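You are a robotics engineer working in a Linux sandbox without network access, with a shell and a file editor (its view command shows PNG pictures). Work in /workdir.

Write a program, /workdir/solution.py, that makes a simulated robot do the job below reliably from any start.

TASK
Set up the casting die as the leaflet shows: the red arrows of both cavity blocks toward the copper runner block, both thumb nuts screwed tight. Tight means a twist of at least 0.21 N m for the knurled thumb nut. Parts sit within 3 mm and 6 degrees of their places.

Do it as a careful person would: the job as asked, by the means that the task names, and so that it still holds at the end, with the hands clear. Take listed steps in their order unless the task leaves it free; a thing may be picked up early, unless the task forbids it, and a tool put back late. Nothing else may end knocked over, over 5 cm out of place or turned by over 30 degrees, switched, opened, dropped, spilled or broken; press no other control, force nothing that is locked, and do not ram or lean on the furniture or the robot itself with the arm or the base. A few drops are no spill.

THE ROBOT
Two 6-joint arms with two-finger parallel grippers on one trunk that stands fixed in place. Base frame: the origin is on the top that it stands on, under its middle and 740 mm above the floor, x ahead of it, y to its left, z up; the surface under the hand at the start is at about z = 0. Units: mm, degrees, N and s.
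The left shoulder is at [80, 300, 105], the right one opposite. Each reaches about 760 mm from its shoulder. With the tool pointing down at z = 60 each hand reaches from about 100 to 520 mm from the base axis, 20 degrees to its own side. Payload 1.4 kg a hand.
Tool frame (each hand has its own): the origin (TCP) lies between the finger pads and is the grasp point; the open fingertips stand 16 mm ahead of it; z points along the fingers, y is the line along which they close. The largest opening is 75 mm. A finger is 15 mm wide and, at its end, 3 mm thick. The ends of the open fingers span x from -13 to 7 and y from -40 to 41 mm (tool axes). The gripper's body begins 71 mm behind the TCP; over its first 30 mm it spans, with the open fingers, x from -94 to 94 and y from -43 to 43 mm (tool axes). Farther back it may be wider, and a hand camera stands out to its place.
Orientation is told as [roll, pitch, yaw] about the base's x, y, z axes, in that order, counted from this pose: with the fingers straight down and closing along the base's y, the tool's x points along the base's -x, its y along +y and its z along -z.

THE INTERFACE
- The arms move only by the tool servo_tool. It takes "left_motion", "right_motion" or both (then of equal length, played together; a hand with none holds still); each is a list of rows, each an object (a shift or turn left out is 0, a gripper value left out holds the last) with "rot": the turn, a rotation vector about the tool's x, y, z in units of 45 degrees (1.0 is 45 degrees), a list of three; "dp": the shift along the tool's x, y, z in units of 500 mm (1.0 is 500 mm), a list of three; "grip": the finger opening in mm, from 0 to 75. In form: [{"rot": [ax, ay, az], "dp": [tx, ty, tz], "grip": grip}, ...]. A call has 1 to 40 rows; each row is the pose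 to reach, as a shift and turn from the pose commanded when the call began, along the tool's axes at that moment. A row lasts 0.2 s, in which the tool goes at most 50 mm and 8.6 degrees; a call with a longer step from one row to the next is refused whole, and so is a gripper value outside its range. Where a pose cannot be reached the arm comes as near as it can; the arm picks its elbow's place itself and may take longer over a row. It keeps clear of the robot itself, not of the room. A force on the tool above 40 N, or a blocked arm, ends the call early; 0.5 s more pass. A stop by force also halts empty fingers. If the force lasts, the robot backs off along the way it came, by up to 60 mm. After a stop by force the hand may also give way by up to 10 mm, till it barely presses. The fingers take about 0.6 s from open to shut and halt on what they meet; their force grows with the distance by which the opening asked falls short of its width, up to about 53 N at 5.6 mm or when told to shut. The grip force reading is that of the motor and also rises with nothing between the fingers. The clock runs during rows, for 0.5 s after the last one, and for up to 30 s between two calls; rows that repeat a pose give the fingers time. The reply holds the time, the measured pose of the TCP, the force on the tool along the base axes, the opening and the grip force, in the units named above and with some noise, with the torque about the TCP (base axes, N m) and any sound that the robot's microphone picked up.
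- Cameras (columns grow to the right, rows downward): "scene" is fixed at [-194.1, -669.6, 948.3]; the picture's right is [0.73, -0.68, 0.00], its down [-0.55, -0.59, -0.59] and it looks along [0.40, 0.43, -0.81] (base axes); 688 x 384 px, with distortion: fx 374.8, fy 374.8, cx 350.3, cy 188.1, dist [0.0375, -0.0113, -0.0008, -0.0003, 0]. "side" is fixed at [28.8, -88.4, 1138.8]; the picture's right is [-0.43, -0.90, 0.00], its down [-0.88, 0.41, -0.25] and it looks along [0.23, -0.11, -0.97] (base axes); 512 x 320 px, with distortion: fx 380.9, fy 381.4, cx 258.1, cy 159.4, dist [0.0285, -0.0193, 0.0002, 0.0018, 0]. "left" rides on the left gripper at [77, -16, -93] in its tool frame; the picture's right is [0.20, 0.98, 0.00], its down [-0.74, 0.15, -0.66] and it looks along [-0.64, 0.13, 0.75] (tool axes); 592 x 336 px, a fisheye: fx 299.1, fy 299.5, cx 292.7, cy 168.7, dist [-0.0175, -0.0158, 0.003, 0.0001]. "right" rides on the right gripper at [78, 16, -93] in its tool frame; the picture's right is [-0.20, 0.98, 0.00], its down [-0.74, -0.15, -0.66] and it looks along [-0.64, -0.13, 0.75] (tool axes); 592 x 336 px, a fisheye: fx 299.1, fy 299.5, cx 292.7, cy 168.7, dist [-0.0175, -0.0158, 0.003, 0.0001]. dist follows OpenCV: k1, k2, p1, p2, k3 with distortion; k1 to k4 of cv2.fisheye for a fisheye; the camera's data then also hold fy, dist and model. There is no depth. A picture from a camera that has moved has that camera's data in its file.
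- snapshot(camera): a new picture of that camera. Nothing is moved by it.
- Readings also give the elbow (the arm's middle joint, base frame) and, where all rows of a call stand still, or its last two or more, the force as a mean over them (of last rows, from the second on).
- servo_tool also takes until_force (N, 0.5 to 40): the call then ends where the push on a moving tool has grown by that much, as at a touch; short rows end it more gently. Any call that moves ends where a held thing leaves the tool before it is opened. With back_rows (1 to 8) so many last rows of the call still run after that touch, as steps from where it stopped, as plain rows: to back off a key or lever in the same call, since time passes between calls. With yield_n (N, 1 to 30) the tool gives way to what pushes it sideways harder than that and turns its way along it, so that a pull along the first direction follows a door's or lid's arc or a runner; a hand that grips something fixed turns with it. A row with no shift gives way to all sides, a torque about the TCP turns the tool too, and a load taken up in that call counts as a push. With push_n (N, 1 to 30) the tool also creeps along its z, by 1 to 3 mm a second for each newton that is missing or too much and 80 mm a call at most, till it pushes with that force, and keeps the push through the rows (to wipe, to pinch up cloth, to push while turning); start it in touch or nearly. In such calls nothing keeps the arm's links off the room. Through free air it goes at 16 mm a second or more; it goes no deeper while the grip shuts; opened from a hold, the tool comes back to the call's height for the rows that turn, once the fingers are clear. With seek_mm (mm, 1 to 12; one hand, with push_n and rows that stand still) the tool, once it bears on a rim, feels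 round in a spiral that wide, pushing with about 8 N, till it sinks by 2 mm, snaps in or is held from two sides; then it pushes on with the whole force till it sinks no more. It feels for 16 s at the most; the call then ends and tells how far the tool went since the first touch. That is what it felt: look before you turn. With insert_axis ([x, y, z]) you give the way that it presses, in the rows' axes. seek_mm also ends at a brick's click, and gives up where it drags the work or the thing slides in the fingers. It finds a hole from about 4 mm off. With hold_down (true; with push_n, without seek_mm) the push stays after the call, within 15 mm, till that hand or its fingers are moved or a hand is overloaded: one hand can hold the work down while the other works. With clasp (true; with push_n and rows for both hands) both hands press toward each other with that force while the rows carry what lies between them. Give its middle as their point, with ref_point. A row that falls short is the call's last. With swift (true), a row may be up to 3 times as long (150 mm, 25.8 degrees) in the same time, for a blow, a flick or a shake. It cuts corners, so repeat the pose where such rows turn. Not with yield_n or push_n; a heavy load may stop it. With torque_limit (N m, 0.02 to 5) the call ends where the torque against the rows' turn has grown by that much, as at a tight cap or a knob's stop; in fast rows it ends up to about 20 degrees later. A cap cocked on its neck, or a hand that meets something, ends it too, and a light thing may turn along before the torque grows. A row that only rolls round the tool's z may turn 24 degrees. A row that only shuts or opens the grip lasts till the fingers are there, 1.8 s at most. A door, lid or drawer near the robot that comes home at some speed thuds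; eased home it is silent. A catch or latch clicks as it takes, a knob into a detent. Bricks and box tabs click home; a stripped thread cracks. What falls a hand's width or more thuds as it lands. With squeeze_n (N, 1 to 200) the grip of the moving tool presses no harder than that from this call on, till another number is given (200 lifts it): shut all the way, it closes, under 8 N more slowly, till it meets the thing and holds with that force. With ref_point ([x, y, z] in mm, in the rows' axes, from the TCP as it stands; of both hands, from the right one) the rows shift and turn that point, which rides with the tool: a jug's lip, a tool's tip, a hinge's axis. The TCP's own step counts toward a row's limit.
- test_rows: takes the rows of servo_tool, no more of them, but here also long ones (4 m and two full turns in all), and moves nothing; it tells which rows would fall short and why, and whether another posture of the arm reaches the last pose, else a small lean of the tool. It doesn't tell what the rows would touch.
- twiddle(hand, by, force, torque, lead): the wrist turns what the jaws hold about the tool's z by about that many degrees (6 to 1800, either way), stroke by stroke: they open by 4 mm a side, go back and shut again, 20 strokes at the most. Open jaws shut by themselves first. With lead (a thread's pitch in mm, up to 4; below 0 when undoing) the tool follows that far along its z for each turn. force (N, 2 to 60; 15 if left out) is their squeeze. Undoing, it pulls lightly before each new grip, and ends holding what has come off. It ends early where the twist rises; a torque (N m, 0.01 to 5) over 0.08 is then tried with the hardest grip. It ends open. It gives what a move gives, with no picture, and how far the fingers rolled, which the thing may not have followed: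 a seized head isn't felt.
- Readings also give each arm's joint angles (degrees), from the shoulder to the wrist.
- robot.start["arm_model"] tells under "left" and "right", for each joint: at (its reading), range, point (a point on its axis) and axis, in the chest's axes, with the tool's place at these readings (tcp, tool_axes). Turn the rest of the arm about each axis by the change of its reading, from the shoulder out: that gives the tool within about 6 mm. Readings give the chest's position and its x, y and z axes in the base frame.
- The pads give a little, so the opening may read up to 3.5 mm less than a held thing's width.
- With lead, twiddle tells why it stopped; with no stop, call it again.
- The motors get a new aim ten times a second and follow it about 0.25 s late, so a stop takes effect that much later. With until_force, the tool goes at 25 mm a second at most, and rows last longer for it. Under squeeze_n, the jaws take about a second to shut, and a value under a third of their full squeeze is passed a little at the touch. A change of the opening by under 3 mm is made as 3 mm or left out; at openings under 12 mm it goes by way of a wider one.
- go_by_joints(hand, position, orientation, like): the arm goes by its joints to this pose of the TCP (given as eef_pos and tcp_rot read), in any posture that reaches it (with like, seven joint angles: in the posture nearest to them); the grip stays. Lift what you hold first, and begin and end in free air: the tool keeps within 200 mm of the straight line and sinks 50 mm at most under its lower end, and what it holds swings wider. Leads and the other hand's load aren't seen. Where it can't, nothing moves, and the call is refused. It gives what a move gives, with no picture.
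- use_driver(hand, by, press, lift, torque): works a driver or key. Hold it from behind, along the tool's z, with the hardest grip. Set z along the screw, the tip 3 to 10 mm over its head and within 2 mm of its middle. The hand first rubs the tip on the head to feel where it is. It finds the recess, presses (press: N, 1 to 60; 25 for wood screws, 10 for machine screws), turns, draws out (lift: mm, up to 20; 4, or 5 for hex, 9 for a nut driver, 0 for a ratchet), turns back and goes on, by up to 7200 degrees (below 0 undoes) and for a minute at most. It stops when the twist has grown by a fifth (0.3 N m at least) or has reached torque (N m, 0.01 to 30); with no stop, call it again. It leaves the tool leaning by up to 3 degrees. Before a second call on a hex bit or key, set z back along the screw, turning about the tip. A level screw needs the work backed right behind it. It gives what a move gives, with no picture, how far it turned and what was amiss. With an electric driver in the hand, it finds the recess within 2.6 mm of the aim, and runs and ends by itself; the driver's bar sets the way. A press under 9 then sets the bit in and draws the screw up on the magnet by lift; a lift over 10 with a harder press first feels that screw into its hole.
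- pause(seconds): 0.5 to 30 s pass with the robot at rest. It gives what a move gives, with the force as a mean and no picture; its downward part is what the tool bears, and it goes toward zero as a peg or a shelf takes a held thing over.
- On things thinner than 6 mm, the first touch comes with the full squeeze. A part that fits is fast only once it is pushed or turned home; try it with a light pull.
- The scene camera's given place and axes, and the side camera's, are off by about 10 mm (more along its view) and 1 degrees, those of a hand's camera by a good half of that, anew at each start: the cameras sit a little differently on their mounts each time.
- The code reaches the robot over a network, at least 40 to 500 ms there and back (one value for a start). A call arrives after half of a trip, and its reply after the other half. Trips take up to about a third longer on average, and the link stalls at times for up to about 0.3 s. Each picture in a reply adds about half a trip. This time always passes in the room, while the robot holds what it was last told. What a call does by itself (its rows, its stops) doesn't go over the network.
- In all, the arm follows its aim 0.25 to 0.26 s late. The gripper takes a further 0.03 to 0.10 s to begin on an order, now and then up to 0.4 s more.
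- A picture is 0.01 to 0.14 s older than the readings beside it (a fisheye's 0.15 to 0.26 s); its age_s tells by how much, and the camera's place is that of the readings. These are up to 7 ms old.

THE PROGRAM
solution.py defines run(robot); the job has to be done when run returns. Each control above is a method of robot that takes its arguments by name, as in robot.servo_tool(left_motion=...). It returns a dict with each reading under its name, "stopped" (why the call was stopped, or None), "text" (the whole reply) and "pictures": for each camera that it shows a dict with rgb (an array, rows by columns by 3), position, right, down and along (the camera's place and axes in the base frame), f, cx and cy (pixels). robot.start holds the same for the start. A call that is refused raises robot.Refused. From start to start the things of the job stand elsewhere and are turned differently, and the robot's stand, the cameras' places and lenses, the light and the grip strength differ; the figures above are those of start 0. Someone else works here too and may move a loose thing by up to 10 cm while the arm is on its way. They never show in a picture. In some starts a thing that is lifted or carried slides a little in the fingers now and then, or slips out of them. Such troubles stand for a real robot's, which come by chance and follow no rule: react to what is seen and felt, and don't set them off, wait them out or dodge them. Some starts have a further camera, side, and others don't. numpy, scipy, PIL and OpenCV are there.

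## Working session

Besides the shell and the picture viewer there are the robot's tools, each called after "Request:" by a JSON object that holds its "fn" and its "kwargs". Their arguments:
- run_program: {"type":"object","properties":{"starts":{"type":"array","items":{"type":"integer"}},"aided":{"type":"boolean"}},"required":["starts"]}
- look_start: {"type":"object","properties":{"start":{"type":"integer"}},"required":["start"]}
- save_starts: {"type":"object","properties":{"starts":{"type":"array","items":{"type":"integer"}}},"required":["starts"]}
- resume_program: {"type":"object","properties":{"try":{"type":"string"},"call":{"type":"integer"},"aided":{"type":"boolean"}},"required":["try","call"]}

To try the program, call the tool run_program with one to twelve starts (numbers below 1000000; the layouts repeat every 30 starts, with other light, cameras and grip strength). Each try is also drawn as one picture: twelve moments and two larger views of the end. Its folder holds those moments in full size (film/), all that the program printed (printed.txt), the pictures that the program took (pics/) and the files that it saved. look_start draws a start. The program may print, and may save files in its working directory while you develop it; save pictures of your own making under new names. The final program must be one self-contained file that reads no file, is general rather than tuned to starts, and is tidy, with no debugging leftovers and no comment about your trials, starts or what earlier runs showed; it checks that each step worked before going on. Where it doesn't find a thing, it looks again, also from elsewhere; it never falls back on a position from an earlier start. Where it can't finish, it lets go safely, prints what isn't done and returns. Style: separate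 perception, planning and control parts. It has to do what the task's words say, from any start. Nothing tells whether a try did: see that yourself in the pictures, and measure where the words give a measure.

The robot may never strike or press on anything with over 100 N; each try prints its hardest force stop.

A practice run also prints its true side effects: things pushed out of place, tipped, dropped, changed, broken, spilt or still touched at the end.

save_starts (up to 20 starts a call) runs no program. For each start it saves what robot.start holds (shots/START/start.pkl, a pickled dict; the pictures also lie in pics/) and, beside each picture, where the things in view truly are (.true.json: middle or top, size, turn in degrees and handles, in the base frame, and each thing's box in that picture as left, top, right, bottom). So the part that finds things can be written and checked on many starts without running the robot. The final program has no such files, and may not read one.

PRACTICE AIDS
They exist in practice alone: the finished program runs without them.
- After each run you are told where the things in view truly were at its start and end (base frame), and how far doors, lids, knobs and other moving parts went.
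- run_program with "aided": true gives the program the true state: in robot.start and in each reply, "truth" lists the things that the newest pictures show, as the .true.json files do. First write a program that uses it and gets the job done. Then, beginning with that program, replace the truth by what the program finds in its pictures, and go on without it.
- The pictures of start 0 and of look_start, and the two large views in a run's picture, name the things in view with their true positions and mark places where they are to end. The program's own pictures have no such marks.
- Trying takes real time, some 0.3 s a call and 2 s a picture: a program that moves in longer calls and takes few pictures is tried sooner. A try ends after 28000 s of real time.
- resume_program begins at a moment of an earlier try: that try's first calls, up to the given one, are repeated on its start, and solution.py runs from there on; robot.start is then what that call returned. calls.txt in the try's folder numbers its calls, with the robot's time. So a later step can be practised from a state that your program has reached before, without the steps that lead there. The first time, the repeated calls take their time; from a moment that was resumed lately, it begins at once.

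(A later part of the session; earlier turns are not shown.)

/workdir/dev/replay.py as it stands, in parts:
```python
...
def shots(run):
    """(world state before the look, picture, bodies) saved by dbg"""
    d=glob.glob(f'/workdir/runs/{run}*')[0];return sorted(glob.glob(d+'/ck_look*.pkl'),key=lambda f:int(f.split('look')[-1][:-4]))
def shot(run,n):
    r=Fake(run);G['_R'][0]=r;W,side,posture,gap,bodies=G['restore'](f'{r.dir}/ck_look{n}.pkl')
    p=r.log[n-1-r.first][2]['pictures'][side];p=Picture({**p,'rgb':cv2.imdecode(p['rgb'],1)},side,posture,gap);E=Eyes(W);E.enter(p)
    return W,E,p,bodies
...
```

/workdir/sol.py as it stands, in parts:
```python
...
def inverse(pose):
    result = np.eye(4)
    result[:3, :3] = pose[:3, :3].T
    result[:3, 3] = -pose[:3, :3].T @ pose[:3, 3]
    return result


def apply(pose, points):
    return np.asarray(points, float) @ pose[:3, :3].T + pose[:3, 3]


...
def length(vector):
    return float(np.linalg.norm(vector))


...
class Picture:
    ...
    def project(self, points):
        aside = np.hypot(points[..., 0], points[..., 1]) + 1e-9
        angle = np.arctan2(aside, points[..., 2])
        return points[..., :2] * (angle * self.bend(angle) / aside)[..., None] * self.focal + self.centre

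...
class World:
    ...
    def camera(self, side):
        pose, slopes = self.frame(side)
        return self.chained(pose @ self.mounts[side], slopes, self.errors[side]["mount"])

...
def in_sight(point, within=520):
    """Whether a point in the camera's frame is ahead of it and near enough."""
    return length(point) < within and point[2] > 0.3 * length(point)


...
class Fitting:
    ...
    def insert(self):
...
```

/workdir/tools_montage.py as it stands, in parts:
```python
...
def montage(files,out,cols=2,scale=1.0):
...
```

```bash
cd /workdir && cat src/38_eyes.py src/32_match.py
```

```text
# ======================================================================================
# Perception: keeping the world up to date
# ======================================================================================

WELL_BACKED = 0.42


def backed(sightings):
    """Each sighting with its score raised by the best two that agree with it from other pictures."""
    for sighting in sightings:
        others = sorted((other.score for other in sightings
                         if other.kind is sighting.kind and other.rest == sighting.rest and other.picture is not sighting.picture
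                         and length(other.middle - sighting.middle) < 9), reverse=True)
        yield sighting, sighting.score + 0.25 * sum(others[:2])


def in_sight(point, within=520):
    """Whether a point in the camera's frame is ahead of it and near enough."""
    return length(point) < within and point[2] > 0.3 * length(point)


class Eyes:
    """Reads pictures into the world."""

    def __init__(self, world):
        self.world, self.doubted = world, []

    @contextlib.contextmanager
    def doubting(self, place):
        """In here nothing is sighted at this place."""
        self.doubted = [place]
        try:
            yield
        finally:
            self.doubted = []

    def enter(self, picture):
        """Sets the world to the picture's posture and blinds the pixels that the fingers cover."""
        world, side = self.world, picture.side
        world.set_posture(side, *picture.posture)
        view = world.view(side, world.fingers[side])[0]
        fingers = picture.silhouette(finger_shape(picture.gap, inverse(view)[:3, 3]), view)
        picture.blind = (cv2.dilate(fingers, np.ones((5, 5))) | picture.rim) > 0
        picture.grey = (cv2.erode(fingers, np.ones((9, 9))) > picture.rim)

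    def find_fingers(self, picture):
        """Learns from the fingers' outlines how the camera sits on the hand."""
        world, side = self.world, picture.side
        world.set_posture(side, *picture.posture)
        picture.blind = picture.rim > 0
        picture.blind[285:] = True
        view, covariance = world.expect(side, world.fingers[side])
        shape = finger_shape(picture.gap, inverse(view)[:3, 3])
        shape.solids = []
        start = view
        for scale in (1.0, 0.2):
            start = start @ from_twist(Edges(picture, shape, start, ()).search(covariance * scale, 45))
        world.absorb(side, world.fingers[side], match_shape(picture, shape, view, covariance, start=start))

    def blockers(self, picture, view, kind, body=None):
        """The followed bodies that may hide a part of a thing, with their poses in the camera's frame."""
        camera = inverse(self.world.camera(picture.side)[0])
        middle, found = apply(view, kind.middle), []
        for other in self.world.bodies:
            other_view = camera @ self.world.pose(other)
            centre = apply(other_view, other.kind.middle)
            share = np.clip(centre @ middle / (middle @ middle), 0, 1)
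            if other is not body and length(centre - share * middle) < (length(kind.size) + length(other.kind.size)) / 2:
                found.append((other.kind.shape, other_view))
        return found

    def match(self, picture, body):
        """Matches a body where it is expected, and farther round if that fits badly; None if it hardly shows."""
        view, covariance = self.world.expect(picture.side, body)
        if not in_sight(apply(view, body.kind.middle)):
            return None
        blockers = self.blockers(picture, view, body.kind, body)

        def within(doubt):
            match = match_shape(picture, body.kind.shape, view, doubt, blockers)
            return match if match and (match.seen > 0.3 or len(match.pixels) > 40) else None

        near = within(covariance)
        far = near and near.support < 0.66 and within(self.world.expect(picture.side, body, 0.9)[1])
        if not far:
            return near
        jump = to_twist(inverse(near.view) @ far.view)
        surprise = (jump @ np.linalg.solve(covariance + MODEL_DOUBT, jump)) ** 0.5
        lead = 0.08 + min(0.012 * surprise, 0.12) * (near.support > body.kind.least_support)
        return far if far.support > near.support + lead else near

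    def follow(self, picture, bodies):
        """Takes in where the picture shows these bodies. Returns whether it does, for each that it ought to show."""
        shown = {}
        for body in bodies:
            match = self.match(picture, body)
            if match:
                shown[body] = (match.support * body.trust > body.kind.least_support
                               and self.world.absorb(picture.side, body, match))
                if shown[body] and body.kind is CAVITY and body.parent is None and tilt_of(self.world.pose(body)) < 20:
                    self.read_arrows(picture, body)
        return shown

    def covered(self, picture, bodies):
        """The pixels of these bodies, with a margin."""
        camera, mask = inverse(self.world.camera(picture.side)[0]), np.zeros_like(picture.rim)
        for body in bodies:
            view = camera @ self.world.pose(body)
            if in_sight(view[:3, 3], np.inf):
                mask |= picture.silhouette(body.kind.shape, view)
        return cv2.dilate(mask, np.ones((5, 5))) > 0

    def sight(self, picture, kinds, fallen=False, widest=3.5, deviation=ON_BENCH):
        """Everything in the picture that may be a thing of these kinds."""
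        world, sightings = self.world, []
        camera, colours = world.camera(picture.side)[0], picture.colours(picture.grey)
        sought = {kind.colour for kind in kinds}
        taken = self.covered(picture, [body for body in world.bodies if body.kind not in LANDMARKS
                                       and (not body.fitted or body.kind.colour in sought)])
        colours = {name: mask & ~taken for name, mask in colours.items()}
        for kind in kinds:
            for patch, rest in itertools.product(patches(colours[kind.colour]), kind.rests[:None if fallen else kind.usual]):
                floor = self.floor_under(picture, camera, patch, kind)
                score, pose = place_outline(picture, camera, colours, patch, kind, rest, floor, widest) or (0, None)
                for pose in kind.lookalikes(rest, pose) if score else []:
                    view, covariance = world.expect_at(picture.side, kind, pose, deviation)
                    match = match_shape(picture, kind.shape, view, covariance, within=4 if kind in LANDMARKS else 2)
                    if match:
                        sightings.append(Sighting(kind, rest, pose, score * match.support, picture, match, deviation))
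        return sightings

    def sight_riders(self, picture, kinds):
        """The round things that may stand on the loose plate, even where they blend with what is behind them."""
        world, sightings = self.world, []
        camera, colours = world.camera(picture.side)[0], picture.colours(picture.grey)
        spots = [apply(world.pose(plate), (x, y, 0)) for plate in world.of_kind(PLATE) if not plate.fitted
                 for x in range(-126, 127, 14) for y in range(-21, 22, 14)]
        for kind, spot in itertools.product((kind for kind in kinds if kind.round), spots):
            pose = kind.resting(STANDING, *spot[:2], 0, PLATE.size[2])
            pixels = picture.project(apply(inverse(camera) @ pose, kind.shape.probes))
            if length(spot - camera[:3, 3]) < 400 and picture.lookup(colours[kind.colour], pixels).mean() > 0.6:
                match = match_shape(picture, kind.shape, *world.expect_at(picture.side, kind, pose, ON_BENCH), within=2)
                if match:
                    pose = kind.resting(STANDING, *(camera @ match.view)[:2, 3], 0, PLATE.size[2])
                    sightings.append(Sighting(kind, STANDING, pose, match.support * match.seen, picture, match, ON_BENCH))
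        return sightings

    def sight_caught(self, picture, kinds):
        """The things that may have dropped into a seat, or part of the way."""
        world, sightings, colours = self.world, [], picture.colours(picture.grey)
        for seat in (seat for seat in world.free_seats if seat.kind in kinds):
            kind = seat.kind
            coloured = cv2.dilate(colours[kind.colour].astype(np.uint8), np.ones((5, 5)))
            for height in {6 * round(stage.place[2] / 6) for stage in seat.stages}:
                pose = world.goal_of(seat) @ shift(z=height)
                view, covariance = world.expect_at(picture.side, kind, pose, CAUGHT)
                blockers = self.blockers(picture, view, kind)
                match = in_sight(view[:3, 3], 400) and match_shape(picture, kind.shape, view, covariance, blockers)
                if match and picture.lookup(coloured, match.pixels).mean() > 0.6:
                    score = match.support * match.seen
                    sightings.append(Sighting(kind, STANDING, pose, score, picture, match, CAUGHT, in_seat=True))
        return sightings

    def floor_under(self, picture, camera, patch, kind):
        """The height of what a thing lies on: the bench, one of the big things or a block in the die."""
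        floor = 0.0
        for body in self.world.bodies if kind not in LANDMARKS else []:
            if body.kind in LANDMARKS or (body.fitted and not body.kind.round):
                pose = self.world.pose(body)
                top = pose[2, 3] + body.kind.size[2]
                spot = on_level(camera, picture.rays(patch[:, 0].mean(axis=0)), top + min(kind.size) * 0.6)
                if np.all(np.abs(apply(inverse(pose), (*spot, top))[:2]) < np.array(body.kind.size[:2]) / 2):
                    floor = max(floor, top)
        return floor

    def take_landmarks(self, pictures, kinds):
        """Starts following the big things, best sightings first; they also reveal the arms' errors."""
        world, sightings = self.world, []
        for picture in pictures if kinds else []:
            self.enter(picture)
            sightings += self.sight(picture, kinds)
        for sighting in sorted(sightings, key=lambda sighting: -sighting.match.support * sighting.match.seen):
            if sighting.match.support > 0.58 and sighting.match.seen > 0.5:
                self.enter(sighting.picture)
                self.confirm((world.of_kind(sighting.kind) or [world.add(sighting.kind, sighting.pose)])[0], sighting)

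    def confirm(self, body, sighting):
        """Takes a sighting in as one of this body, which may be followed half a turn round."""
        match = sighting.match
        if (inverse(sighting.pose) @ self.world.pose(body))[0, 0] < 0:
            flip = adjoint(turn(z=180))
            match = replace(match, view=match.view @ turn(z=180), information=flip.T @ match.information @ flip,
                            pull=flip.T @ match.pull)
        self.world.absorb(sighting.picture.side, body, match)

    def adopt(self, sighting):
        """Starts following what was sighted."""
        self.enter(sighting.picture)
        body = self.world.add(sighting.kind, sighting.pose, None, sighting.deviation)
        self.confirm(body, sighting)
        return body

    def calibrate(self, side, pictures):
        """Lays the big things on their colours in all of an arm's pictures at once, however wrong its readings are."""
        world, scenes = self.world, []
        slots = slice(world.errors[side]["offset"].start, world.errors[side]["base"].stop)
        for picture in (picture for picture in pictures if picture.side == side):
            self.enter(picture)
            colours = picture.colours(picture.grey)
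            for body in world.bodies:
                view, slopes = world.view(side, body)
                if body.kind in LANDMARKS and in_sight(view[:3, 3]):
                    scenes.append((picture, body, view, slopes[:, slots], colours[body.kind.colour]))

        def merit(guesses):
            return sum(colour_fit(picture, body.kind, view, guesses @ slopes.T, mask)
                       for picture, body, view, slopes, mask in scenes) / len(scenes) ** 0.5

        if not scenes:
            return
        guess, matches = narrow_down([merit] * 8, world.covariance[slots, slots]), []
        for picture, body, view, slopes, _ in scenes:
            self.enter(picture)
            view = view @ from_twist(slopes @ guess)
            blockers = self.blockers(picture, view, body.kind, body)
            matches.append((match_shape(picture, body.kind.shape, view, world.expect(side, body)[1], blockers, within=4),
                            picture, body))
        for match, picture, body in sorted((each for each in matches if each[0]), key=lambda each: -each[0].support):
            if match.support > 0.55 and match.seen > 0.3:
                self.enter(picture)
                world.absorb(side, body, match)

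    def sight_all(self, pictures, kinds, sight):
        """The sightings in these pictures with their backing, the best first."""
        sightings = []
        for picture in pictures if kinds else []:
            self.enter(picture)
            sightings += filter(self.vacant, sight(picture, kinds))
        return sorted(backed(sightings), key=lambda pair: -pair[1])

    def take_loose(self, pictures, kinds):
        """Adds the missing bodies of these kinds that the pictures show best."""
        for sighting, backing in self.sight_all(pictures, kinds, self.sight):
            if backing > WELL_BACKED and self.world.missing([sighting.kind]) and self.vacant(sighting):
                self.adopt(sighting)

    def take_stray(self, pictures, kind, near=None):
        """Adds a missing body, however it lies; the rival sightings are each tried against all pictures."""
        verdicts = []
        fallen = partial(self.sight, fallen=True)
        for sight, credit in ((fallen, 1.0), (partial(fallen, widest=60), 1.0), (partial(fallen, deviation=ASLANT), 0.8),
                              (self.sight_riders, 1.0), (self.sight_caught, 1.0)):
            rivals = []
            for sighting, backing in self.sight_all(pictures, [kind], sight):
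                if (len(rivals) < 12 and sighting.score > 0.12 and not any(sighting.resembles(rival) for rival, _ in rivals)
                        and (near is None or length((sighting.middle - near)[:2]) < 150)):
                    rivals.append((sighting, backing))
            for rival, backing in rivals:
                evidence, support = self.trial(rival, pictures)
                if evidence > 12 and support > kind.least_support + (0.03 if backing > WELL_BACKED else 0.08):
                    verdicts.append((evidence * credit, rival))
        return self.adopt(max(verdicts, key=lambda verdict: verdict[0])[1]) if verdicts else None

    def trial(self, sighting, pictures):
        """How much speaks for a sighting in the pictures taken nearest to it, and its mean support there."""
        def distance(picture):
            return length(self.world.chains[picture.side].pose(picture.posture[0])[:3, 3] - sighting.middle)

        evidence, worth = 0.0, 1e-9
        with self.world.supposing():
            body = self.adopt(sighting)
            for picture in sorted(pictures, key=distance)[:4]:
                self.enter(picture)
                match = self.match(picture, body)
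                if match:
                    fits = match.support > 0.3 and self.world.absorb(picture.side, body, match)
                    evidence, worth = evidence + match.worth * min(match.support, 1 if fits else 0.3), worth + match.worth
        return (evidence - 0.3 * worth) * (1.0 if any(sighting.rest) else 1.08), evidence / worth

    def vacant(self, sighting):
        """Whether neither the robot nor a followed body is where this thing was sighted."""
        middle, world = sighting.middle, self.world
        if length(middle[:2]) < 55 or any(length(middle - place) < 25 for place in self.doubted):
            return False
        for chain in world.chains.values():
            if chain.radius(middle) < 55 or np.all(np.abs(middle - chain.foot)[:2] < FOOT_PLATE + 4):
                return False
        for body in [] if sighting.in_seat else world.bodies:
            outside = np.abs(apply(inverse(world.pose(body)), middle) - body.kind.middle) - np.array(body.kind.size) / 2
            if outside.max() < min(sighting.kind.size) * 0.3:
                return False
        return True

    def take_pillars(self, pictures):
        """Looks into each hole of the stand for the pillars that are still missing."""
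        world = self.world
        for stand in world.of_kind(STAND) if world.missing([PILLAR]) else []:
            spots = [world.pose(stand) @ shift(x, 0, STAND_FLOOR) for x in STAND_HOLES]
            supports = [[] for _ in spots]
            for picture in pictures:
                self.enter(picture)
                view, covariance = world.expect(picture.side, stand)
                for x, support in zip(STAND_HOLES, supports):
                    spot = shift(x, 0, STAND_FLOOR)
                    carry = adjoint(inverse(spot))
                    doubt = carry @ covariance @ carry.T + doubt_about(PILLAR, spot, IN_STAND)
                    match = match_shape(picture, PILLAR.shape, view @ spot, doubt, [(STAND.shape, view)])
                    if match and match.seen > 0.5 and length(match.view[:3, 3]) < 420:
                        support.append(match.support)
            scores = [np.sum(support) / (len(support) + 0.3) for support in supports]
            for index in np.argsort(scores)[::-1]:
                taken = any(length((world.pose(body) - spots[index])[:3, 3]) < 20 for body in world.of_kind(PILLAR))
                if scores[index] > 0.24 and not taken and world.missing([PILLAR]):
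                    world.add(PILLAR, spots[index], stand, IN_STAND)

    def read_arrows(self, picture, body):
        """Votes on which end of a cavity block its red arrows are at, and turns its frame to them."""
        view = self.world.view(picture.side, body)[0]
        redness = cv2.GaussianBlur(np.log((picture.rgb[..., 0] + 6) / (picture.rgb[..., 1] + 6)), (0, 0), 1.0)
        top = CAVITY.shape.points * (0.8, 0.8, 0) + (0, 0, CAVITY.size[2])
        plain = np.median(picture.lookup(redness, picture.project(apply(view, top))))
        for end in (1, -1):
            pixels = picture.project(apply(view, ARROW_SPOTS * (end, 1, 1)))
            red = (picture.lookup(redness, pixels) - plain > 0.15)[picture.shows(pixels)]
            body.arrow_votes += end * (2 * red.sum() - len(red))
        if body.arrow_votes < 0:
            self.world.flip(body)
            body.arrow_votes *= -1
# ======================================================================================
# Perception: matching a shape to a picture's edges
# ======================================================================================


def narrow_down(merits, covariance):
    """The best of a cloud of guesses round zero, which each of the merit functions narrows down in turn."""
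    random, size = np.random.default_rng(0), len(covariance)
    stiffness = np.linalg.inv(covariance)
    guesses = random.normal(size=(1200, size)) @ np.linalg.cholesky(covariance).T
    for merit in merits:
        best = guesses[np.argsort(0.004 * ((guesses @ stiffness) * guesses).sum(axis=1) - merit(guesses))[:50]]
        scatter = np.linalg.cholesky(0.5 * np.cov(best.T) + 1e-4 * covariance)
        guesses = np.vstack([best, np.repeat(best, 15, axis=0) + random.normal(size=(750, size)) @ scatter.T])
    return best[0]


@dataclass
class Match:
    """A shape's pose in the camera's frame, and how well the picture bears it out."""
    view: np.ndarray
    information: np.ndarray
    pull: np.ndarray
    support: float
    seen: float
    pixels: np.ndarray           # where its edge points are
    worth: float                 # about how many independent edge points that is


class Edges:
    """The edges of a shape that a picture shows, and how they move with the shape's pose."""

    def __init__(self, picture, shape, view, blockers):
        self.picture = picture
        points, tangents = shape.edges(inverse(view)[:3, 3])
        total = len(points)
        seen = picture.shows(picture.project(apply(view, points)))
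        for other, other_view in blockers:
            if seen.any():
                relative = apply(inverse(other_view) @ view, points[seen])
                seen[seen] = ~other.hides(relative, inverse(other_view)[:3, 3], grown=-0.3)
        points, tangents = points[seen], tangents[seen]
        self.count, self.seen = len(points), len(points) / max(total, 1)
        self.pixels = picture.project(apply(view, points))
        slopes = np.stack([picture.project(apply(view, points + step)) - self.pixels for step in np.eye(3) * 0.1], 2) * 10
        along = np.einsum("nij,nj->ni", slopes, tangents)
        stretch = np.linalg.norm(along, axis=1) + 1e-9
        self.along = along / stretch[:, None]
        self.across = self.along[:, ::-1] * (1, -1)
        gradient = np.einsum("ni,nij->nj", self.across, slopes)
        self.jacobian = np.hstack([gradient, np.cross(points, gradient) * RAD])
        self.tolerance = np.hypot(0.62, 0.22 * np.linalg.norm(gradient, axis=1))
        self.worth = np.clip(stretch * 2.5 / 4, 0, 1)

    def profiles(self, image, steps, offsets=0.0):
        across = (np.reshape(offsets, (-1, 1)) + steps)[..., None] * self.across[:, None]
        return sum(self.picture.sample(image, (self.pixels + k * self.along)[:, None] + across, cv2.INTER_CUBIC)
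                   for k in (-1, 0, 1)) / 3

    def strengths(self, reach):
        """How much each place across each edge looks like an edge, in half pixels."""
        steps = np.arange(-np.ceil(reach) - 1, np.ceil(reach) + 1.25, 0.5)
        profile = self.profiles(self.picture.tone, steps)
        contrast = np.linalg.norm(profile[:, 2:] - profile[:, :-2], axis=2) / 3 ** 0.5
        peaks = (contrast[:, 1:-1] >= contrast[:, 2:]) & (contrast[:, 1:-1] > contrast[:, :-2])
        return steps[2:-2], np.where(peaks, contrast[:, 1:-1] ** 2 / (contrast[:, 1:-1] ** 2 + 6.0 ** 2), 0)

    def nearest(self, reach):
        """The offset and the strength of the likeliest edge; it is centred in linear light."""
        steps, strengths = self.strengths(reach)
        best = (strengths * np.exp(-0.5 * (steps / (0.6 * reach)) ** 2)).argmax(axis=1)
        offsets, fine = steps[best], np.arange(-2.5, 2.75, 0.5)
        profile = self.profiles(self.picture.light, fine, offsets)
        rise = profile[:, 2:] - profile[:, :-2]
        rise = np.maximum((rise * rise[:, 4:5]).sum(axis=2), 0) ** 2
        centre = np.zeros(self.count)
        for _ in range(3):
            weights = rise * np.exp(-0.5 * ((fine[1:-1] - centre[:, None]) / 1.3) ** 2)
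            centre = weights @ fine[1:-1] / (weights.sum(axis=1) + 1e-20)
        return offsets + centre, strengths[np.arange(self.count), best]

    def spread(self, covariance):
        """How many pixels the edges may be off."""
        return np.sqrt(np.percentile(np.einsum("ni,ij,nj->n", self.jacobian, covariance, self.jacobian), 90))

    def search(self, covariance, most=24.0):
        """The twist that lays the most edges on edges."""
        reach = min(most, 3 * self.spread(covariance) + 2)
        steps, strengths = self.strengths(reach)

        def merit(tolerance, guesses):
            near = np.exp(-0.5 * ((steps[:, None] - steps) / tolerance) ** 2)
            scores = np.pad((strengths[:, :, None] * near.astype(np.float32)).max(axis=1), ((0, 0), (1, 1)))
            places = np.round((guesses @ self.jacobian.T - steps[0]) * 2 + 1).astype(int).clip(0, len(steps) + 1)
            return scores[np.arange(self.count), places] @ self.worth / self.worth.sum()

        return narrow_down([partial(merit, tolerance) for tolerance in np.geomspace(max(reach / 5, 1.0), 0.7, 5)], covariance)


def match_shape(picture, shape, expected, covariance, blockers=(), start=None, within=None):
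    """Fits a shape that is expected at a pose in the camera's frame; None if too little of it shows.

    With `start` no search is needed; `within` says that the outline is right to so many pixels.
    """
    covariance = covariance + np.eye(6) * 1e-4
    view = expected if start is None else start
    edges = Edges(picture, shape, view, blockers)
    if edges.count < 12:
        return None
    stiffness = np.linalg.inv(covariance)
    doubt = covariance
    if within:
        doubt = np.linalg.inv(stiffness + edges.jacobian.T @ edges.jacobian / edges.count / within ** 2)
    if start is None and edges.spread(doubt) > 0.9:
        view = view @ from_twist(edges.search(doubt))
    for reach in (3.0, 2.0, 2.0):
        edges = Edges(picture, shape, view, blockers)
        if edges.count < 12:
            return None
        offsets, strengths = edges.nearest(reach)
        prior, step = to_twist(inverse(view) @ expected), np.zeros(6)
        for _ in range(4):
            misfit = offsets - edges.jacobian @ step
            weights = edges.worth * strengths / (1 + (misfit / (reach / 4)) ** 2) ** 2
            weights = weights / edges.tolerance ** 2 / (1 + weights.sum() / 150)
            information = edges.jacobian.T @ (edges.jacobian * weights[:, None])
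            pull = edges.jacobian.T @ (weights * offsets)
            step = np.linalg.solve(information + stiffness, pull + stiffness @ prior)
        view = view @ from_twist(step)
    support = (strengths * np.exp(-0.5 * (misfit / edges.tolerance) ** 2)) @ edges.worth / edges.worth.sum()
    return Match(view, information, pull - information @ step, support, edges.seen, edges.pixels, edges.worth.sum())
```

```bash
cd /workdir && grep -A28 "DROP slot core" runs/048_start150/trace.txt | grep -v stage | cut -c1-150 | head -24; echo ...; tail -12 runs/048_start150/trace.txt | cut -c1-150; echo; echo == 151; grep -A14 "DROP guide" runs/048_start151/trace.txt | cut -c1-170; echo == 163;  grep -A12 "DROP thick" runs/048_start163/trace.txt | cut -c1-170; echo == 155; tail -42 runs/048_start155/trace.txt | grep -v stage| cut -c1-150
```

```text
1239 DROP slot core lane [275.5 -108.4 75.3]
1241 TROUBLE the slot core slipped out of the hand
  1249 READ 3 True [('slot core', '[277.2 -109.5 43.6]', 15)]
1345 TAKE slot core right pitch 10 tilt 0  cost 11.0 7.9 seat [167.4 -165.6 0.3]
  1352 look 6 / 6 0.46/1.00   gap 57.7 w 0.0
  1355 look 5 / 5 0.50/1.00   gap 57.7 w 0.0
  1358 look 4 / 4 0.58/1.00   gap 57.7 w 0.0
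  1366 look 8 / 8 0.53/0.65 0.54/0.67  [-2.8 1.3 36.0 -1.5 0.6 0.7] gap 36.7 w 0.9
  1370 look 8 / 8 0.65/0.63 0.53/0.64  [-0.7 -0.7 20.2 -2.9 0.1 0.0] gap 36.7 w 0.7
  1372 look 7 / 8 0.66/0.63 0.54/0.63  [-1.0 -1.0 20.2 -0.6 0.0 0.1] gap 36.7 w 0.4
  1374 look 7 / 8 0.62/0.63 0.52/0.63  [-1.4 -0.9 20.1 -0.7 0.1 0.0] gap 36.7 w 0.0
  attempt False [0.0 0.0]
  1380 look 8 / 8 0.57/0.63 0.54/0.64  [-1.0 -1.4 19.9 0.0 0.2 -0.0] gap 36.7 w -0.0
  attempt False [0.0 0.0]
  1386 look 8 / 8 0.58/0.63 0.55/0.64  [-0.7 -3.5 19.7 -0.9 0.4 -0.1] gap 36.7 w -0.3
  1388 look 8 / 8 0.50/0.62 0.55/0.63  [0.0 -2.3 19.6 -0.6 0.2 -0.1] gap 36.7 w -0.5
  1390 look 7 / 8 0.47/0.61 0.54/0.62  [0.3 -2.0 19.7 -0.7 0.4 -0.2] gap 36.7 w -0.6
  attempt False [0.0 0.0]
  1396 look 8 / 8 0.63/0.62 0.52/0.63  [1.6 1.7 19.8 0.6 0.3 -0.1] gap 36.7 w -0.6
  1398 look 8 / 8 0.67/0.62 0.52/0.63  [1.4 1.3 19.9 0.5 0.3 0.0] gap 36.7 w -0.6
...
  1436 look 7 / 7 0.66/0.61 0.48/0.61  [-1.6 -4.8 26.2 -4.2 0.6 0.4] gap 36.7 w -1.2
  1438 look 7 / 7 0.67/0.61 0.49/0.58  [-1.1 -4.7 25.6 -0.5 0.8 0.0] gap 36.7 w -1.3
  1440 look 7 / 7 0.66/0.61 0.52/0.58  [-0.8 -4.5 25.7 -0.1 0.8 -0.1] gap 36.7 w -1.4
    1442 stage [-1.3 -3.2 23.6 0.5 1.1 0.1] [0.4 0.4 22.0]
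    1443 stage [-1.4 -2.0 23.1 0.2 0.8 -0.1] [-2.0 -1.1 23.0]
    1445 stage [-1.0 -2.2 22.6 0.9 1.4 -0.0] [-4.9 -2.5 23.4]
  attempt False [0.0 0.0]
1445 TROUBLE the slot core doesn't go in
1446 TROUBLE there is no place to set the slot core down
1447 TROUBLE there is no place to set the slot core down
1448 TROUBLE there is no place to set the slot core down
1449 TROUBLE there is no place to set the slot core down

== 151
915 DROP guide pillar hover [288.3 -178.2 63.6]
  918 look 3 / 3 - 0.56/0.20 MISS [0.4 -2.7 27.0 -10.2 -0.3 0.1] gap 8.4 w 0.4
    920 stage [4.8 -0.8 26.0 -11.1 -1.7 0.3] [-3.7 -1.6 8.0]
    922 stage [6.0 2.6 19.5 -10.1 -1.6 0.4] [-1.5 -0.1 5.5]
    924 stage [5.8 1.4 18.6 -0.5 -1.7 0.0] [-0.4 0.7 6.6]
  attempt False [0.0 10.0]
  930 look 4 / 4 0.44/0.37 0.59/0.20  [-1.8 -3.5 26.9 -9.0 -1.6 -0.3] gap 8.4 w 0.4
  933 look 5 / 5 0.38/0.57 0.48/0.20  [-1.9 -3.3 24.8 -9.2 0.0 -0.7] gap 8.4 w 0.4
  936 look 5 / 6 0.25/0.55 0.41/0.26 MISS [0.3 -1.8 25.4 -7.0 -6.8 -0.1] gap 8.4 w 0.5
936 TROUBLE the guide pillar isn't seen in the hand
  944 look 5 / 6 0.16/0.55 MISS  gap 8.4 w 0.5
  952 look 2 / 3 0.07/1.00 MISS  gap 18.3 w 0.0
  952 PUT False [230.0 -270.0 0.0] 0
  969 READ 3 True [('guide pillar', '[207.9 -283.7 0.6]', 89)]
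984 TAKE guide pillar right pitch 0 tilt 0  cost 4.7 2.8 seat [272.5 -438.3 3.5]
== 163
1850 DROP thick washer hover [288.0 233.4 105.2]
1852 TROUBLE the thick washer slipped out of the hand
  1863 READ 3 True []
  1883 READ 10 True [('thick washer', '[295.4 238.1 70.0]', 90)]
  1889 READ 3 True []
  1902 READ 6 True []
  1943 READ 13 True []
  1974 READ 8 True []
1975 TAKE thick washer left pitch 0 tilt 0  cost 9.0 4.9 seat [385.2 2.7 -0.0]
  1977 look 7 / 7 0.58/1.00   gap 40.0 w 0.0
  1979 look 6 / 6 0.56/1.00   gap 40.0 w 0.0
  1981 look 6 / 6 0.49/1.00   gap 40.0 w 0.0
  1983 look 6 / 6 0.53/1.00   gap 40.0 w 0.0
== 155
  2050 look 3 / 3 0.57/0.47 0.56/0.15  [-0.4 0.1 -1.6 -0.0 0.2 -0.0] gap 18.6 w 0.2
  attempt True [8.5 8.5]
  2056 look 5 / 5 0.60/0.92  [-0.4 0.3 -0.0 -0.0 -0.0 150.0] gap 28.6 w 0.0
2073 TAKE thumb nut right pitch 0 tilt 0  cost 5.3 2.5 seat [245.0 -67.0 -0.0]
  2075 look 3 / 4 0.03/1.00 MISS  gap 48.6 w 0.0
2075 TROUBLE the thumb nut isn't where it was
  2081 READ 3 False [('thumb nut', '[280.0 -18.2 6.9]', 0)]
2081 TAKE thumb nut right pitch 0 tilt 0  cost 5.5 2.5 seat [280.0 -18.2 -0.1]
  2083 look 1 / 2 0.34/1.00 MISS  gap 48.6 w 0.0
2083 TROUBLE the thumb nut isn't where it was
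  2089 READ 3 False [('thumb nut', '[280.9 -17.2 7.0]', 0)]
2089 TAKE thumb nut right pitch 0 tilt 0  cost 5.5 2.5 seat [116.3 -501.9 -0.1]
  2097 look 1 / 1 0.52/1.00   gap 48.6 w 0.0
  2100 look 1 / 1 0.53/1.00   gap 48.6 w 0.0
  2103 look 1 / 1 0.47/1.00   gap 48.6 w 0.0
  2111 look 4 / 4 0.60/0.64 0.44/0.15  [-1.4 0.5 35.3 0.4 -0.3 0.4] gap 28.6 w 0.5
  2115 look 5 / 5 0.60/0.64 0.49/0.12  [1.5 -0.5 27.3 -0.1 10.0 -0.0] gap 28.6 w 0.5
  2124 look 5 / 5 0.58/0.64 0.52/0.12  [-0.5 -0.4 6.9 -0.1 0.2 -0.1] gap 28.6 w 0.5
  attempt True [10.0 -0.0]
  sweep 35
2157 TAKE thumb nut right pitch 0 tilt 0  cost 5.6 2.6 seat [280.9 -17.2 -0.0]
  2159 look 2 / 2 0.44/1.00   gap 48.6 w 0.0
  2161 look 2 / 2 0.36/1.00   gap 48.6 w 0.0
  2163 look 0 / 1 0.27/1.00 MISS  gap 48.6 w 0.0
  2165 look 0 / 1 0.29/1.00 MISS  gap 48.6 w 0.0
  2167 look 0 / 1 0.31/1.00 MISS  gap 48.6 w 0.0
  2169 look 0 / 1 0.30/1.00 MISS  gap 48.6 w 0.0
  2173 look 6 / 6 0.69/0.69 0.54/0.17  [-2.7 -0.2 36.2 -1.0 -1.0 -0.5] gap 29.0 w 0.5
  2178 look 5 / 5 0.63/0.69 -  [-0.0 -1.1 26.9 9.9 0.1 -0.1] gap 29.0 w 0.5
  2184 look 4 / 4 0.63/0.69 0.51/0.09  [0.4 -1.0 2.9 -0.6 -0.5 -0.0] gap 29.0 w 0.5
  attempt True [-0.0 -10.0]
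  sweep 35
```

```bash
cd /workdir && tail -16 runs/048_start155/trace.txt | cut -c1-150; cat src/26_die.py | sed -n 1,88p; grep -n "NUT" src/24_kinds.py src/22_shapes.py; python3 - <<'E'
import sys;sys.path.insert(0,'/workdir')
import cv2
from tools_montage import montage
d='runs/048_start155/'
montage([cv2.imread(d+f'my_{n}.png') for n in (2103,2163,2178,2184)],'v/f.png',2,0.7)
E
```

```text
2157 TAKE thumb nut right pitch 0 tilt 0  cost 5.6 2.6 seat [280.9 -17.2 -0.0]
  2159 look 2 / 2 0.44/1.00   gap 48.6 w 0.0
  2161 look 2 / 2 0.36/1.00   gap 48.6 w 0.0
  2163 look 0 / 1 0.27/1.00 MISS  gap 48.6 w 0.0
  2165 look 0 / 1 0.29/1.00 MISS  gap 48.6 w 0.0
  2167 look 0 / 1 0.31/1.00 MISS  gap 48.6 w 0.0
  2169 look 0 / 1 0.30/1.00 MISS  gap 48.6 w 0.0
  2173 look 6 / 6 0.69/0.69 0.54/0.17  [-2.7 -0.2 36.2 -1.0 -1.0 -0.5] gap 29.0 w 0.5
  2178 look 5 / 5 0.63/0.69 -  [-0.0 -1.1 26.9 9.9 0.1 -0.1] gap 29.0 w 0.5
    2180 stage [0.8 -2.2 15.6 10.1 0.1 -0.1] [1.0 0.6 0.1]
    2181 stage [1.4 0.3 12.8 9.8 -0.5 -0.1] [-1.0 0.3 -0.9]
    2182 stage [0.8 -0.7 8.6 -0.3 -0.2 -0.2] [-2.2 -0.4 -1.2]
    2183 stage [-0.0 -1.2 2.9 -0.7 -0.5 0.0] [-1.0 -1.4 -1.4]
  2184 look 4 / 4 0.63/0.69 0.51/0.09  [0.4 -1.0 2.9 -0.6 -0.5 -0.0] gap 29.0 w 0.5
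  attempt True [-0.0 -10.0]
  sweep 35
# ======================================================================================
# Models: the die
# ======================================================================================


@dataclass
class Stage:
    """A moment of fitting a part, told in the frame of its seat."""
    place: tuple
    lean: tuple = (0, 0)         # how far its sides toward x and y are lowered, in degrees
    push: tuple = (0, 0, 0)
    stay: int = 0
    ceiling: float = np.inf      # a part that is still higher than this afterwards is caught on something

    @property
    def pose(self):
        return shift(*self.place) @ turn(-self.lean[1], self.lean[0])

    def mapped(self, matrix, lean_share):
        return replace(self, place=(*matrix @ self.place[:2], self.place[2]), lean=lean_share * matrix @ self.lean,
                       push=(*matrix @ self.push[:2], self.push[2]))


def entry(height, lean, slide, back=2.0):
    """The fits are close and have no lead-in. So the part comes down leaning and a little short of its
    place, its low edge dips in, and it is slid on till the walls have lined it up."""
    return [Stage((*-back * np.sign(slide), height - 3.5), lean, stay=1),
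            Stage((0, 0, height - 2), lean, (*slide, -2.5), 6)]


def upright(height, slide=(0, 0)):
    return [Stage((0, 0, height), (0, 0), (*slide, -2.5), 2, height + 3.5)]


def home(ceiling=1.8):
    return [Stage((0, 0, 0), (0, 0), (0, 0, -5), 4, ceiling)]


def centred():
    """The end of a loose fit, where nothing but the hand keeps the part in the middle."""
    return home(np.inf) + [Stage((0, 0, 0), (0, 0), (0, 0, -0.7), 4, 3)]


EITHER_SIDE = [np.diag([1, y]) for y in (1, -1)]
ANY_CORNER = [np.diag([x, y]) for x in (1, -1) for y in (1, -1)]
ANY_WAY = [turn(z=angle)[:2, :2] for angle in range(0, 360, 45)]


@dataclass(eq=False)
class Seat:
    """A part's place on the bolster. Its x points toward the middle of the die."""
    kind: Kind
    x: float
    z: float
    lane: list                   # points that lead down to just over the die
    stages: list
    variants: list               # the mirrorings and turns in which the stages can be played
    body: object = None

    @property
    def pose(self):
        return flat(self.x, 0, 180 if self.x > 0 else 0, self.z)


def leaflet():
    """The steps of the leaflet after the bolster, each with the seats that it fills."""
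    def pair(kind, x, *more):
        return [Seat(kind, x, *more), Seat(kind, -x, *more)]

    against_copper = [Stage((0, -2, 11), (0, 5), (1, 0, 0), 2), Stage((0, -2, 5), (0, 5), (1, 0, -1.5)),
                      Stage((0, 0, 4), (0, 5), (0.7, 2, -2.5), 6)]
    onto_stud = entry(30, (-12, 0), (1.0, 0), 2.0) + upright(24, (0.5, 0))
    return [
        [Seat(COPPER, 0, 10, [(0, 0, 40), (0, 0, 22)],
              entry(12, (8, 5), (0.5, 2)) + entry(6, (8, 1), (2, 0.5), 1.0) + upright(1, (1, 0)) + home(), ANY_CORNER)],
        pair(CAVITY, 49.5, 16, [(14, 0, 56), (-4, 0, 44), (-4, 0, 17)], against_copper + upright(1) + home(), EITHER_SIDE),
        pair(CORE, 49.5, 28, [(0, 0, 38), (0, 0, 18)],
             entry(5.8, (4, 10), (1.3, 1.3), 1.5) + upright(1, (0.5, 0.5)) + home(), ANY_CORNER),
        pair(COVER, 49.5, 36, [(9, 0, 34), (0, 0, 22)], [Stage((-0.5, 0, 9), (-3.5, 0), (0, 0, -2), 4)] + home(), EITHER_SIDE[:1]),
        pair(PILLAR, PILLAR_X, 6, [(-10, 0, 42), (0, 0, 26)],
             entry(16, (10, 0), (1.0, 0), 2.0) + upright(10, (0.5, 0)) + home(4), ANY_WAY),
        [Seat(PLATE, 0, 48, [(0, 0, 62), (0, 0, 52)],
              entry(42, (0, -9), (0, 2), 1.5) + upright(34, (0, 0.7)) + upright(15) + home(), EITHER_SIDE)],
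        [Seat(BUSH, 0, 48, [(0, 0, 45), (0, 0, 21)], entry(12, (8, 0), (0.7, 0), 1.0) + upright(5) + centred(), ANY_WAY)],
        [Seat(CONE, 0, 65, [(0, 0, 38), (0, 0, 17)], entry(7, (6, 0), (0.7, 0), 1.0) + upright(1) + centred(), ANY_WAY)],
        pair(WASHER, STUD_X, 60, [(0, 0, 50), (0, 0, 39)], onto_stud + centred(), ANY_WAY),
        pair(NUT, STUD_X, 72, [(0, 0, 38), (0, 0, 27)], entry(18, (-10, 0), (1.0, 0), 2.0) + upright(12) + upright(6.5), ANY_WAY),
    ]
src/24_kinds.py:78:NUT = Kind("thumb nut", turned_shape([(7.5, 0, 5, 7.5), (14.7, 5, 14, 14.7)], 4.4, 4.4), 2, "brass",
src/24_kinds.py:82:LOOSE = (COPPER, CAVITY, CORE, COVER, BUSH, CONE, WASHER, NUT)
```

View /workdir/v/f.png

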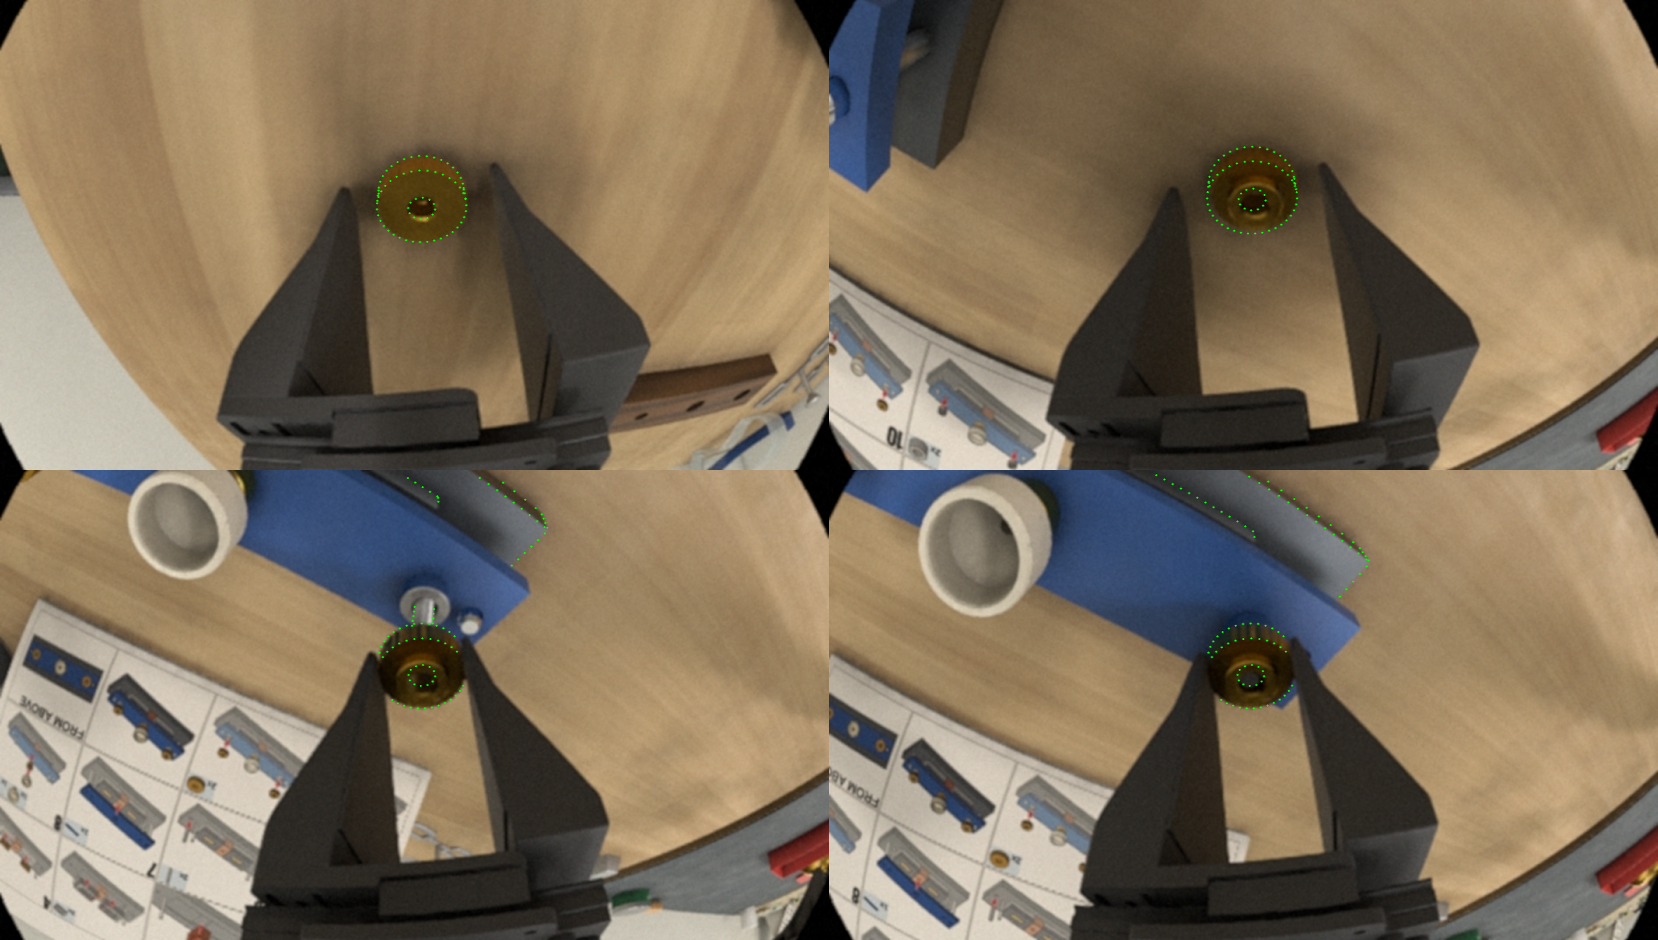

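```bash
cd /workdir && export OMP_NUM_THREADS=1 && grep "TAKE\|TROUBLE\|DROP\|READ" runs/048_start155/trace.txt | cut -c1-130 | sed -n 1,40p; cat > t86.py <<'E'
from dev.replay import *
run=sys.argv[1];pt=np.array(eval(sys.argv[2]),float);ims=[]
for f in shots(run):
    n=int(f.split('look')[-1][:-4])
    try: W,E,p,b=shot(run,n)
    except Exception as e: continue
    c=apply(inverse(W.camera(p.side)[0]),pt)
    if not in_sight(c,420): continue
    u=p.project(c[None])[0]
    if not(40<u[0]<550 and 25<u[1]<310) or p.blind[int(u[1]),int(u[0])]: continue
    r=int(300*70/length(c));im=cv2.getRectSubPix(p.rgb[...,::-1].astype(np.uint8),(2*r,2*r),tuple(map(float,u)));im=cv2.resize(im,(200,200),interpolation=cv2.INTER_CUBIC)
    cv2.putText(im,str(n),(2,14),0,.5,(0,255,0));ims.append(im)
k=np.unique(np.linspace(0,len(ims)-1,21).astype(int));montage([ims[i] for i in k],'v/f.png',7,1)
E
python3 t86.py 048_start155 "(260,-50,7)"
```

```text
245 TAKE copper runner block left pitch 0 tilt 0  cost 10.0 2.5 relay [422.1 119.1 -0.1]
261 TAKE copper runner block right pitch 0 tilt 0  cost 4.6 2.0 seat [280.8 18.0 -0.0]
561 TAKE cavity block right pitch 0 tilt 0  cost 7.9 5.0 seat [173.3 70.2 0.0]
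583 TROUBLE the cavity block slipped out of the hand
  590 READ 3 True [('cavity block', '[190.6 -58.3 10.0]', 0)]
691 TAKE cavity block right pitch 0 tilt 0  cost 8.3 6.1 seat [336.5 -485.5 -0.0]
734 TAKE cavity block right pitch 0 tilt 0  cost 9.7 5.0 seat [190.6 -58.4 -0.0]
987 TAKE slot core right pitch 0 tilt 0  cost 10.4 7.4 seat [422.8 -503.8 0.1]
995 DROP slot core lift [423.3 -504.6 36.4]
997 TROUBLE the slot core slipped out of the hand
  1004 READ 3 True [('slot core', '[424.2 -505.4 9.5]', 0)]
1004 TAKE slot core right pitch 0 tilt 0  cost 10.5 7.6 seat [424.2 -505.4 0.0]
1067 TAKE slot core right pitch 20 tilt 0  cost 10.5 7.2 seat [151.8 -182.6 0.2]
1214 TAKE cover block right pitch 10 tilt 0  cost 8.7 4.3 seat [118.5 -92.2 0.0]
1221 TROUBLE the cover block isn't where it was
  1240 READ 3 False [('cover block', '[88.8 -14.7 6.0]', 0)]
1289 TAKE cover block right pitch 30 tilt 0  cost 9.1 5.1 seat [88.8 -14.7 -0.0]
1305 DROP cover block lift [89.0 -15.3 33.6]
1307 TROUBLE the cover block slipped out of the hand
  1332 READ 3 True [('cover block', '[88.7 -12.3 6.0]', 0)]
1349 TAKE cover block right pitch 30 tilt 0  cost 9.1 5.1 seat [88.7 -12.3 -0.0]
1413 TAKE cover block right pitch 20 tilt 0  cost 10.7 5.3 seat [206.6 -770.1 0.0]
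1470 TAKE guide pillar right pitch 0 tilt 0  cost 5.6 2.6 seat [237.1 -662.8 3.7]
1498 TAKE guide pillar right pitch 0 tilt 0  cost 5.8 2.4 seat [287.3 -663.1 3.6]
1572 TAKE clamp plate right pitch 0 tilt 0  cost 7.4 3.8 seat [406.2 -229.0 0.1]
1659 TAKE sprue bush right pitch 37 tilt 0  cost 13.0 8.1 seat [384.0 -737.0 -0.0]
1706 TAKE pouring cone right pitch 0 tilt 0  cost 3.9 1.9 seat [135.6 -576.5 -0.1]
1854 TAKE thick washer right pitch 0 tilt 0  cost 8.9 5.0 seat [374.7 6.3 -0.0]
1866 DROP thick washer lift [374.7 5.3 30.4]
1868 TROUBLE the thick washer slipped out of the hand
  1876 READ 3 True [('thick washer', '[374.6 5.3 5.9]', 0)]
1898 TAKE thick washer right pitch 0 tilt 0  cost 8.9 5.0 seat [374.6 5.3 0.0]
1925 TROUBLE the thick washer isn't seen in the hand
1954 TAKE thick washer right pitch 0 tilt 0  cost 8.1 5.1 seat [320.0 -60.4 0.0]
2005 TAKE thick washer right pitch 37 tilt 0  cost 9.3 5.7 seat [137.5 -384.0 -0.1]
2073 TAKE thumb nut right pitch 0 tilt 0  cost 5.3 2.5 seat [245.0 -67.0 -0.0]
2075 TROUBLE the thumb nut isn't where it was
  2081 READ 3 False [('thumb nut', '[280.0 -18.2 6.9]', 0)]
2081 TAKE thumb nut right pitch 0 tilt 0  cost 5.5 2.5 seat [280.0 -18.2 -0.1]
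2083 TROUBLE the thumb nut isn't where it was
```

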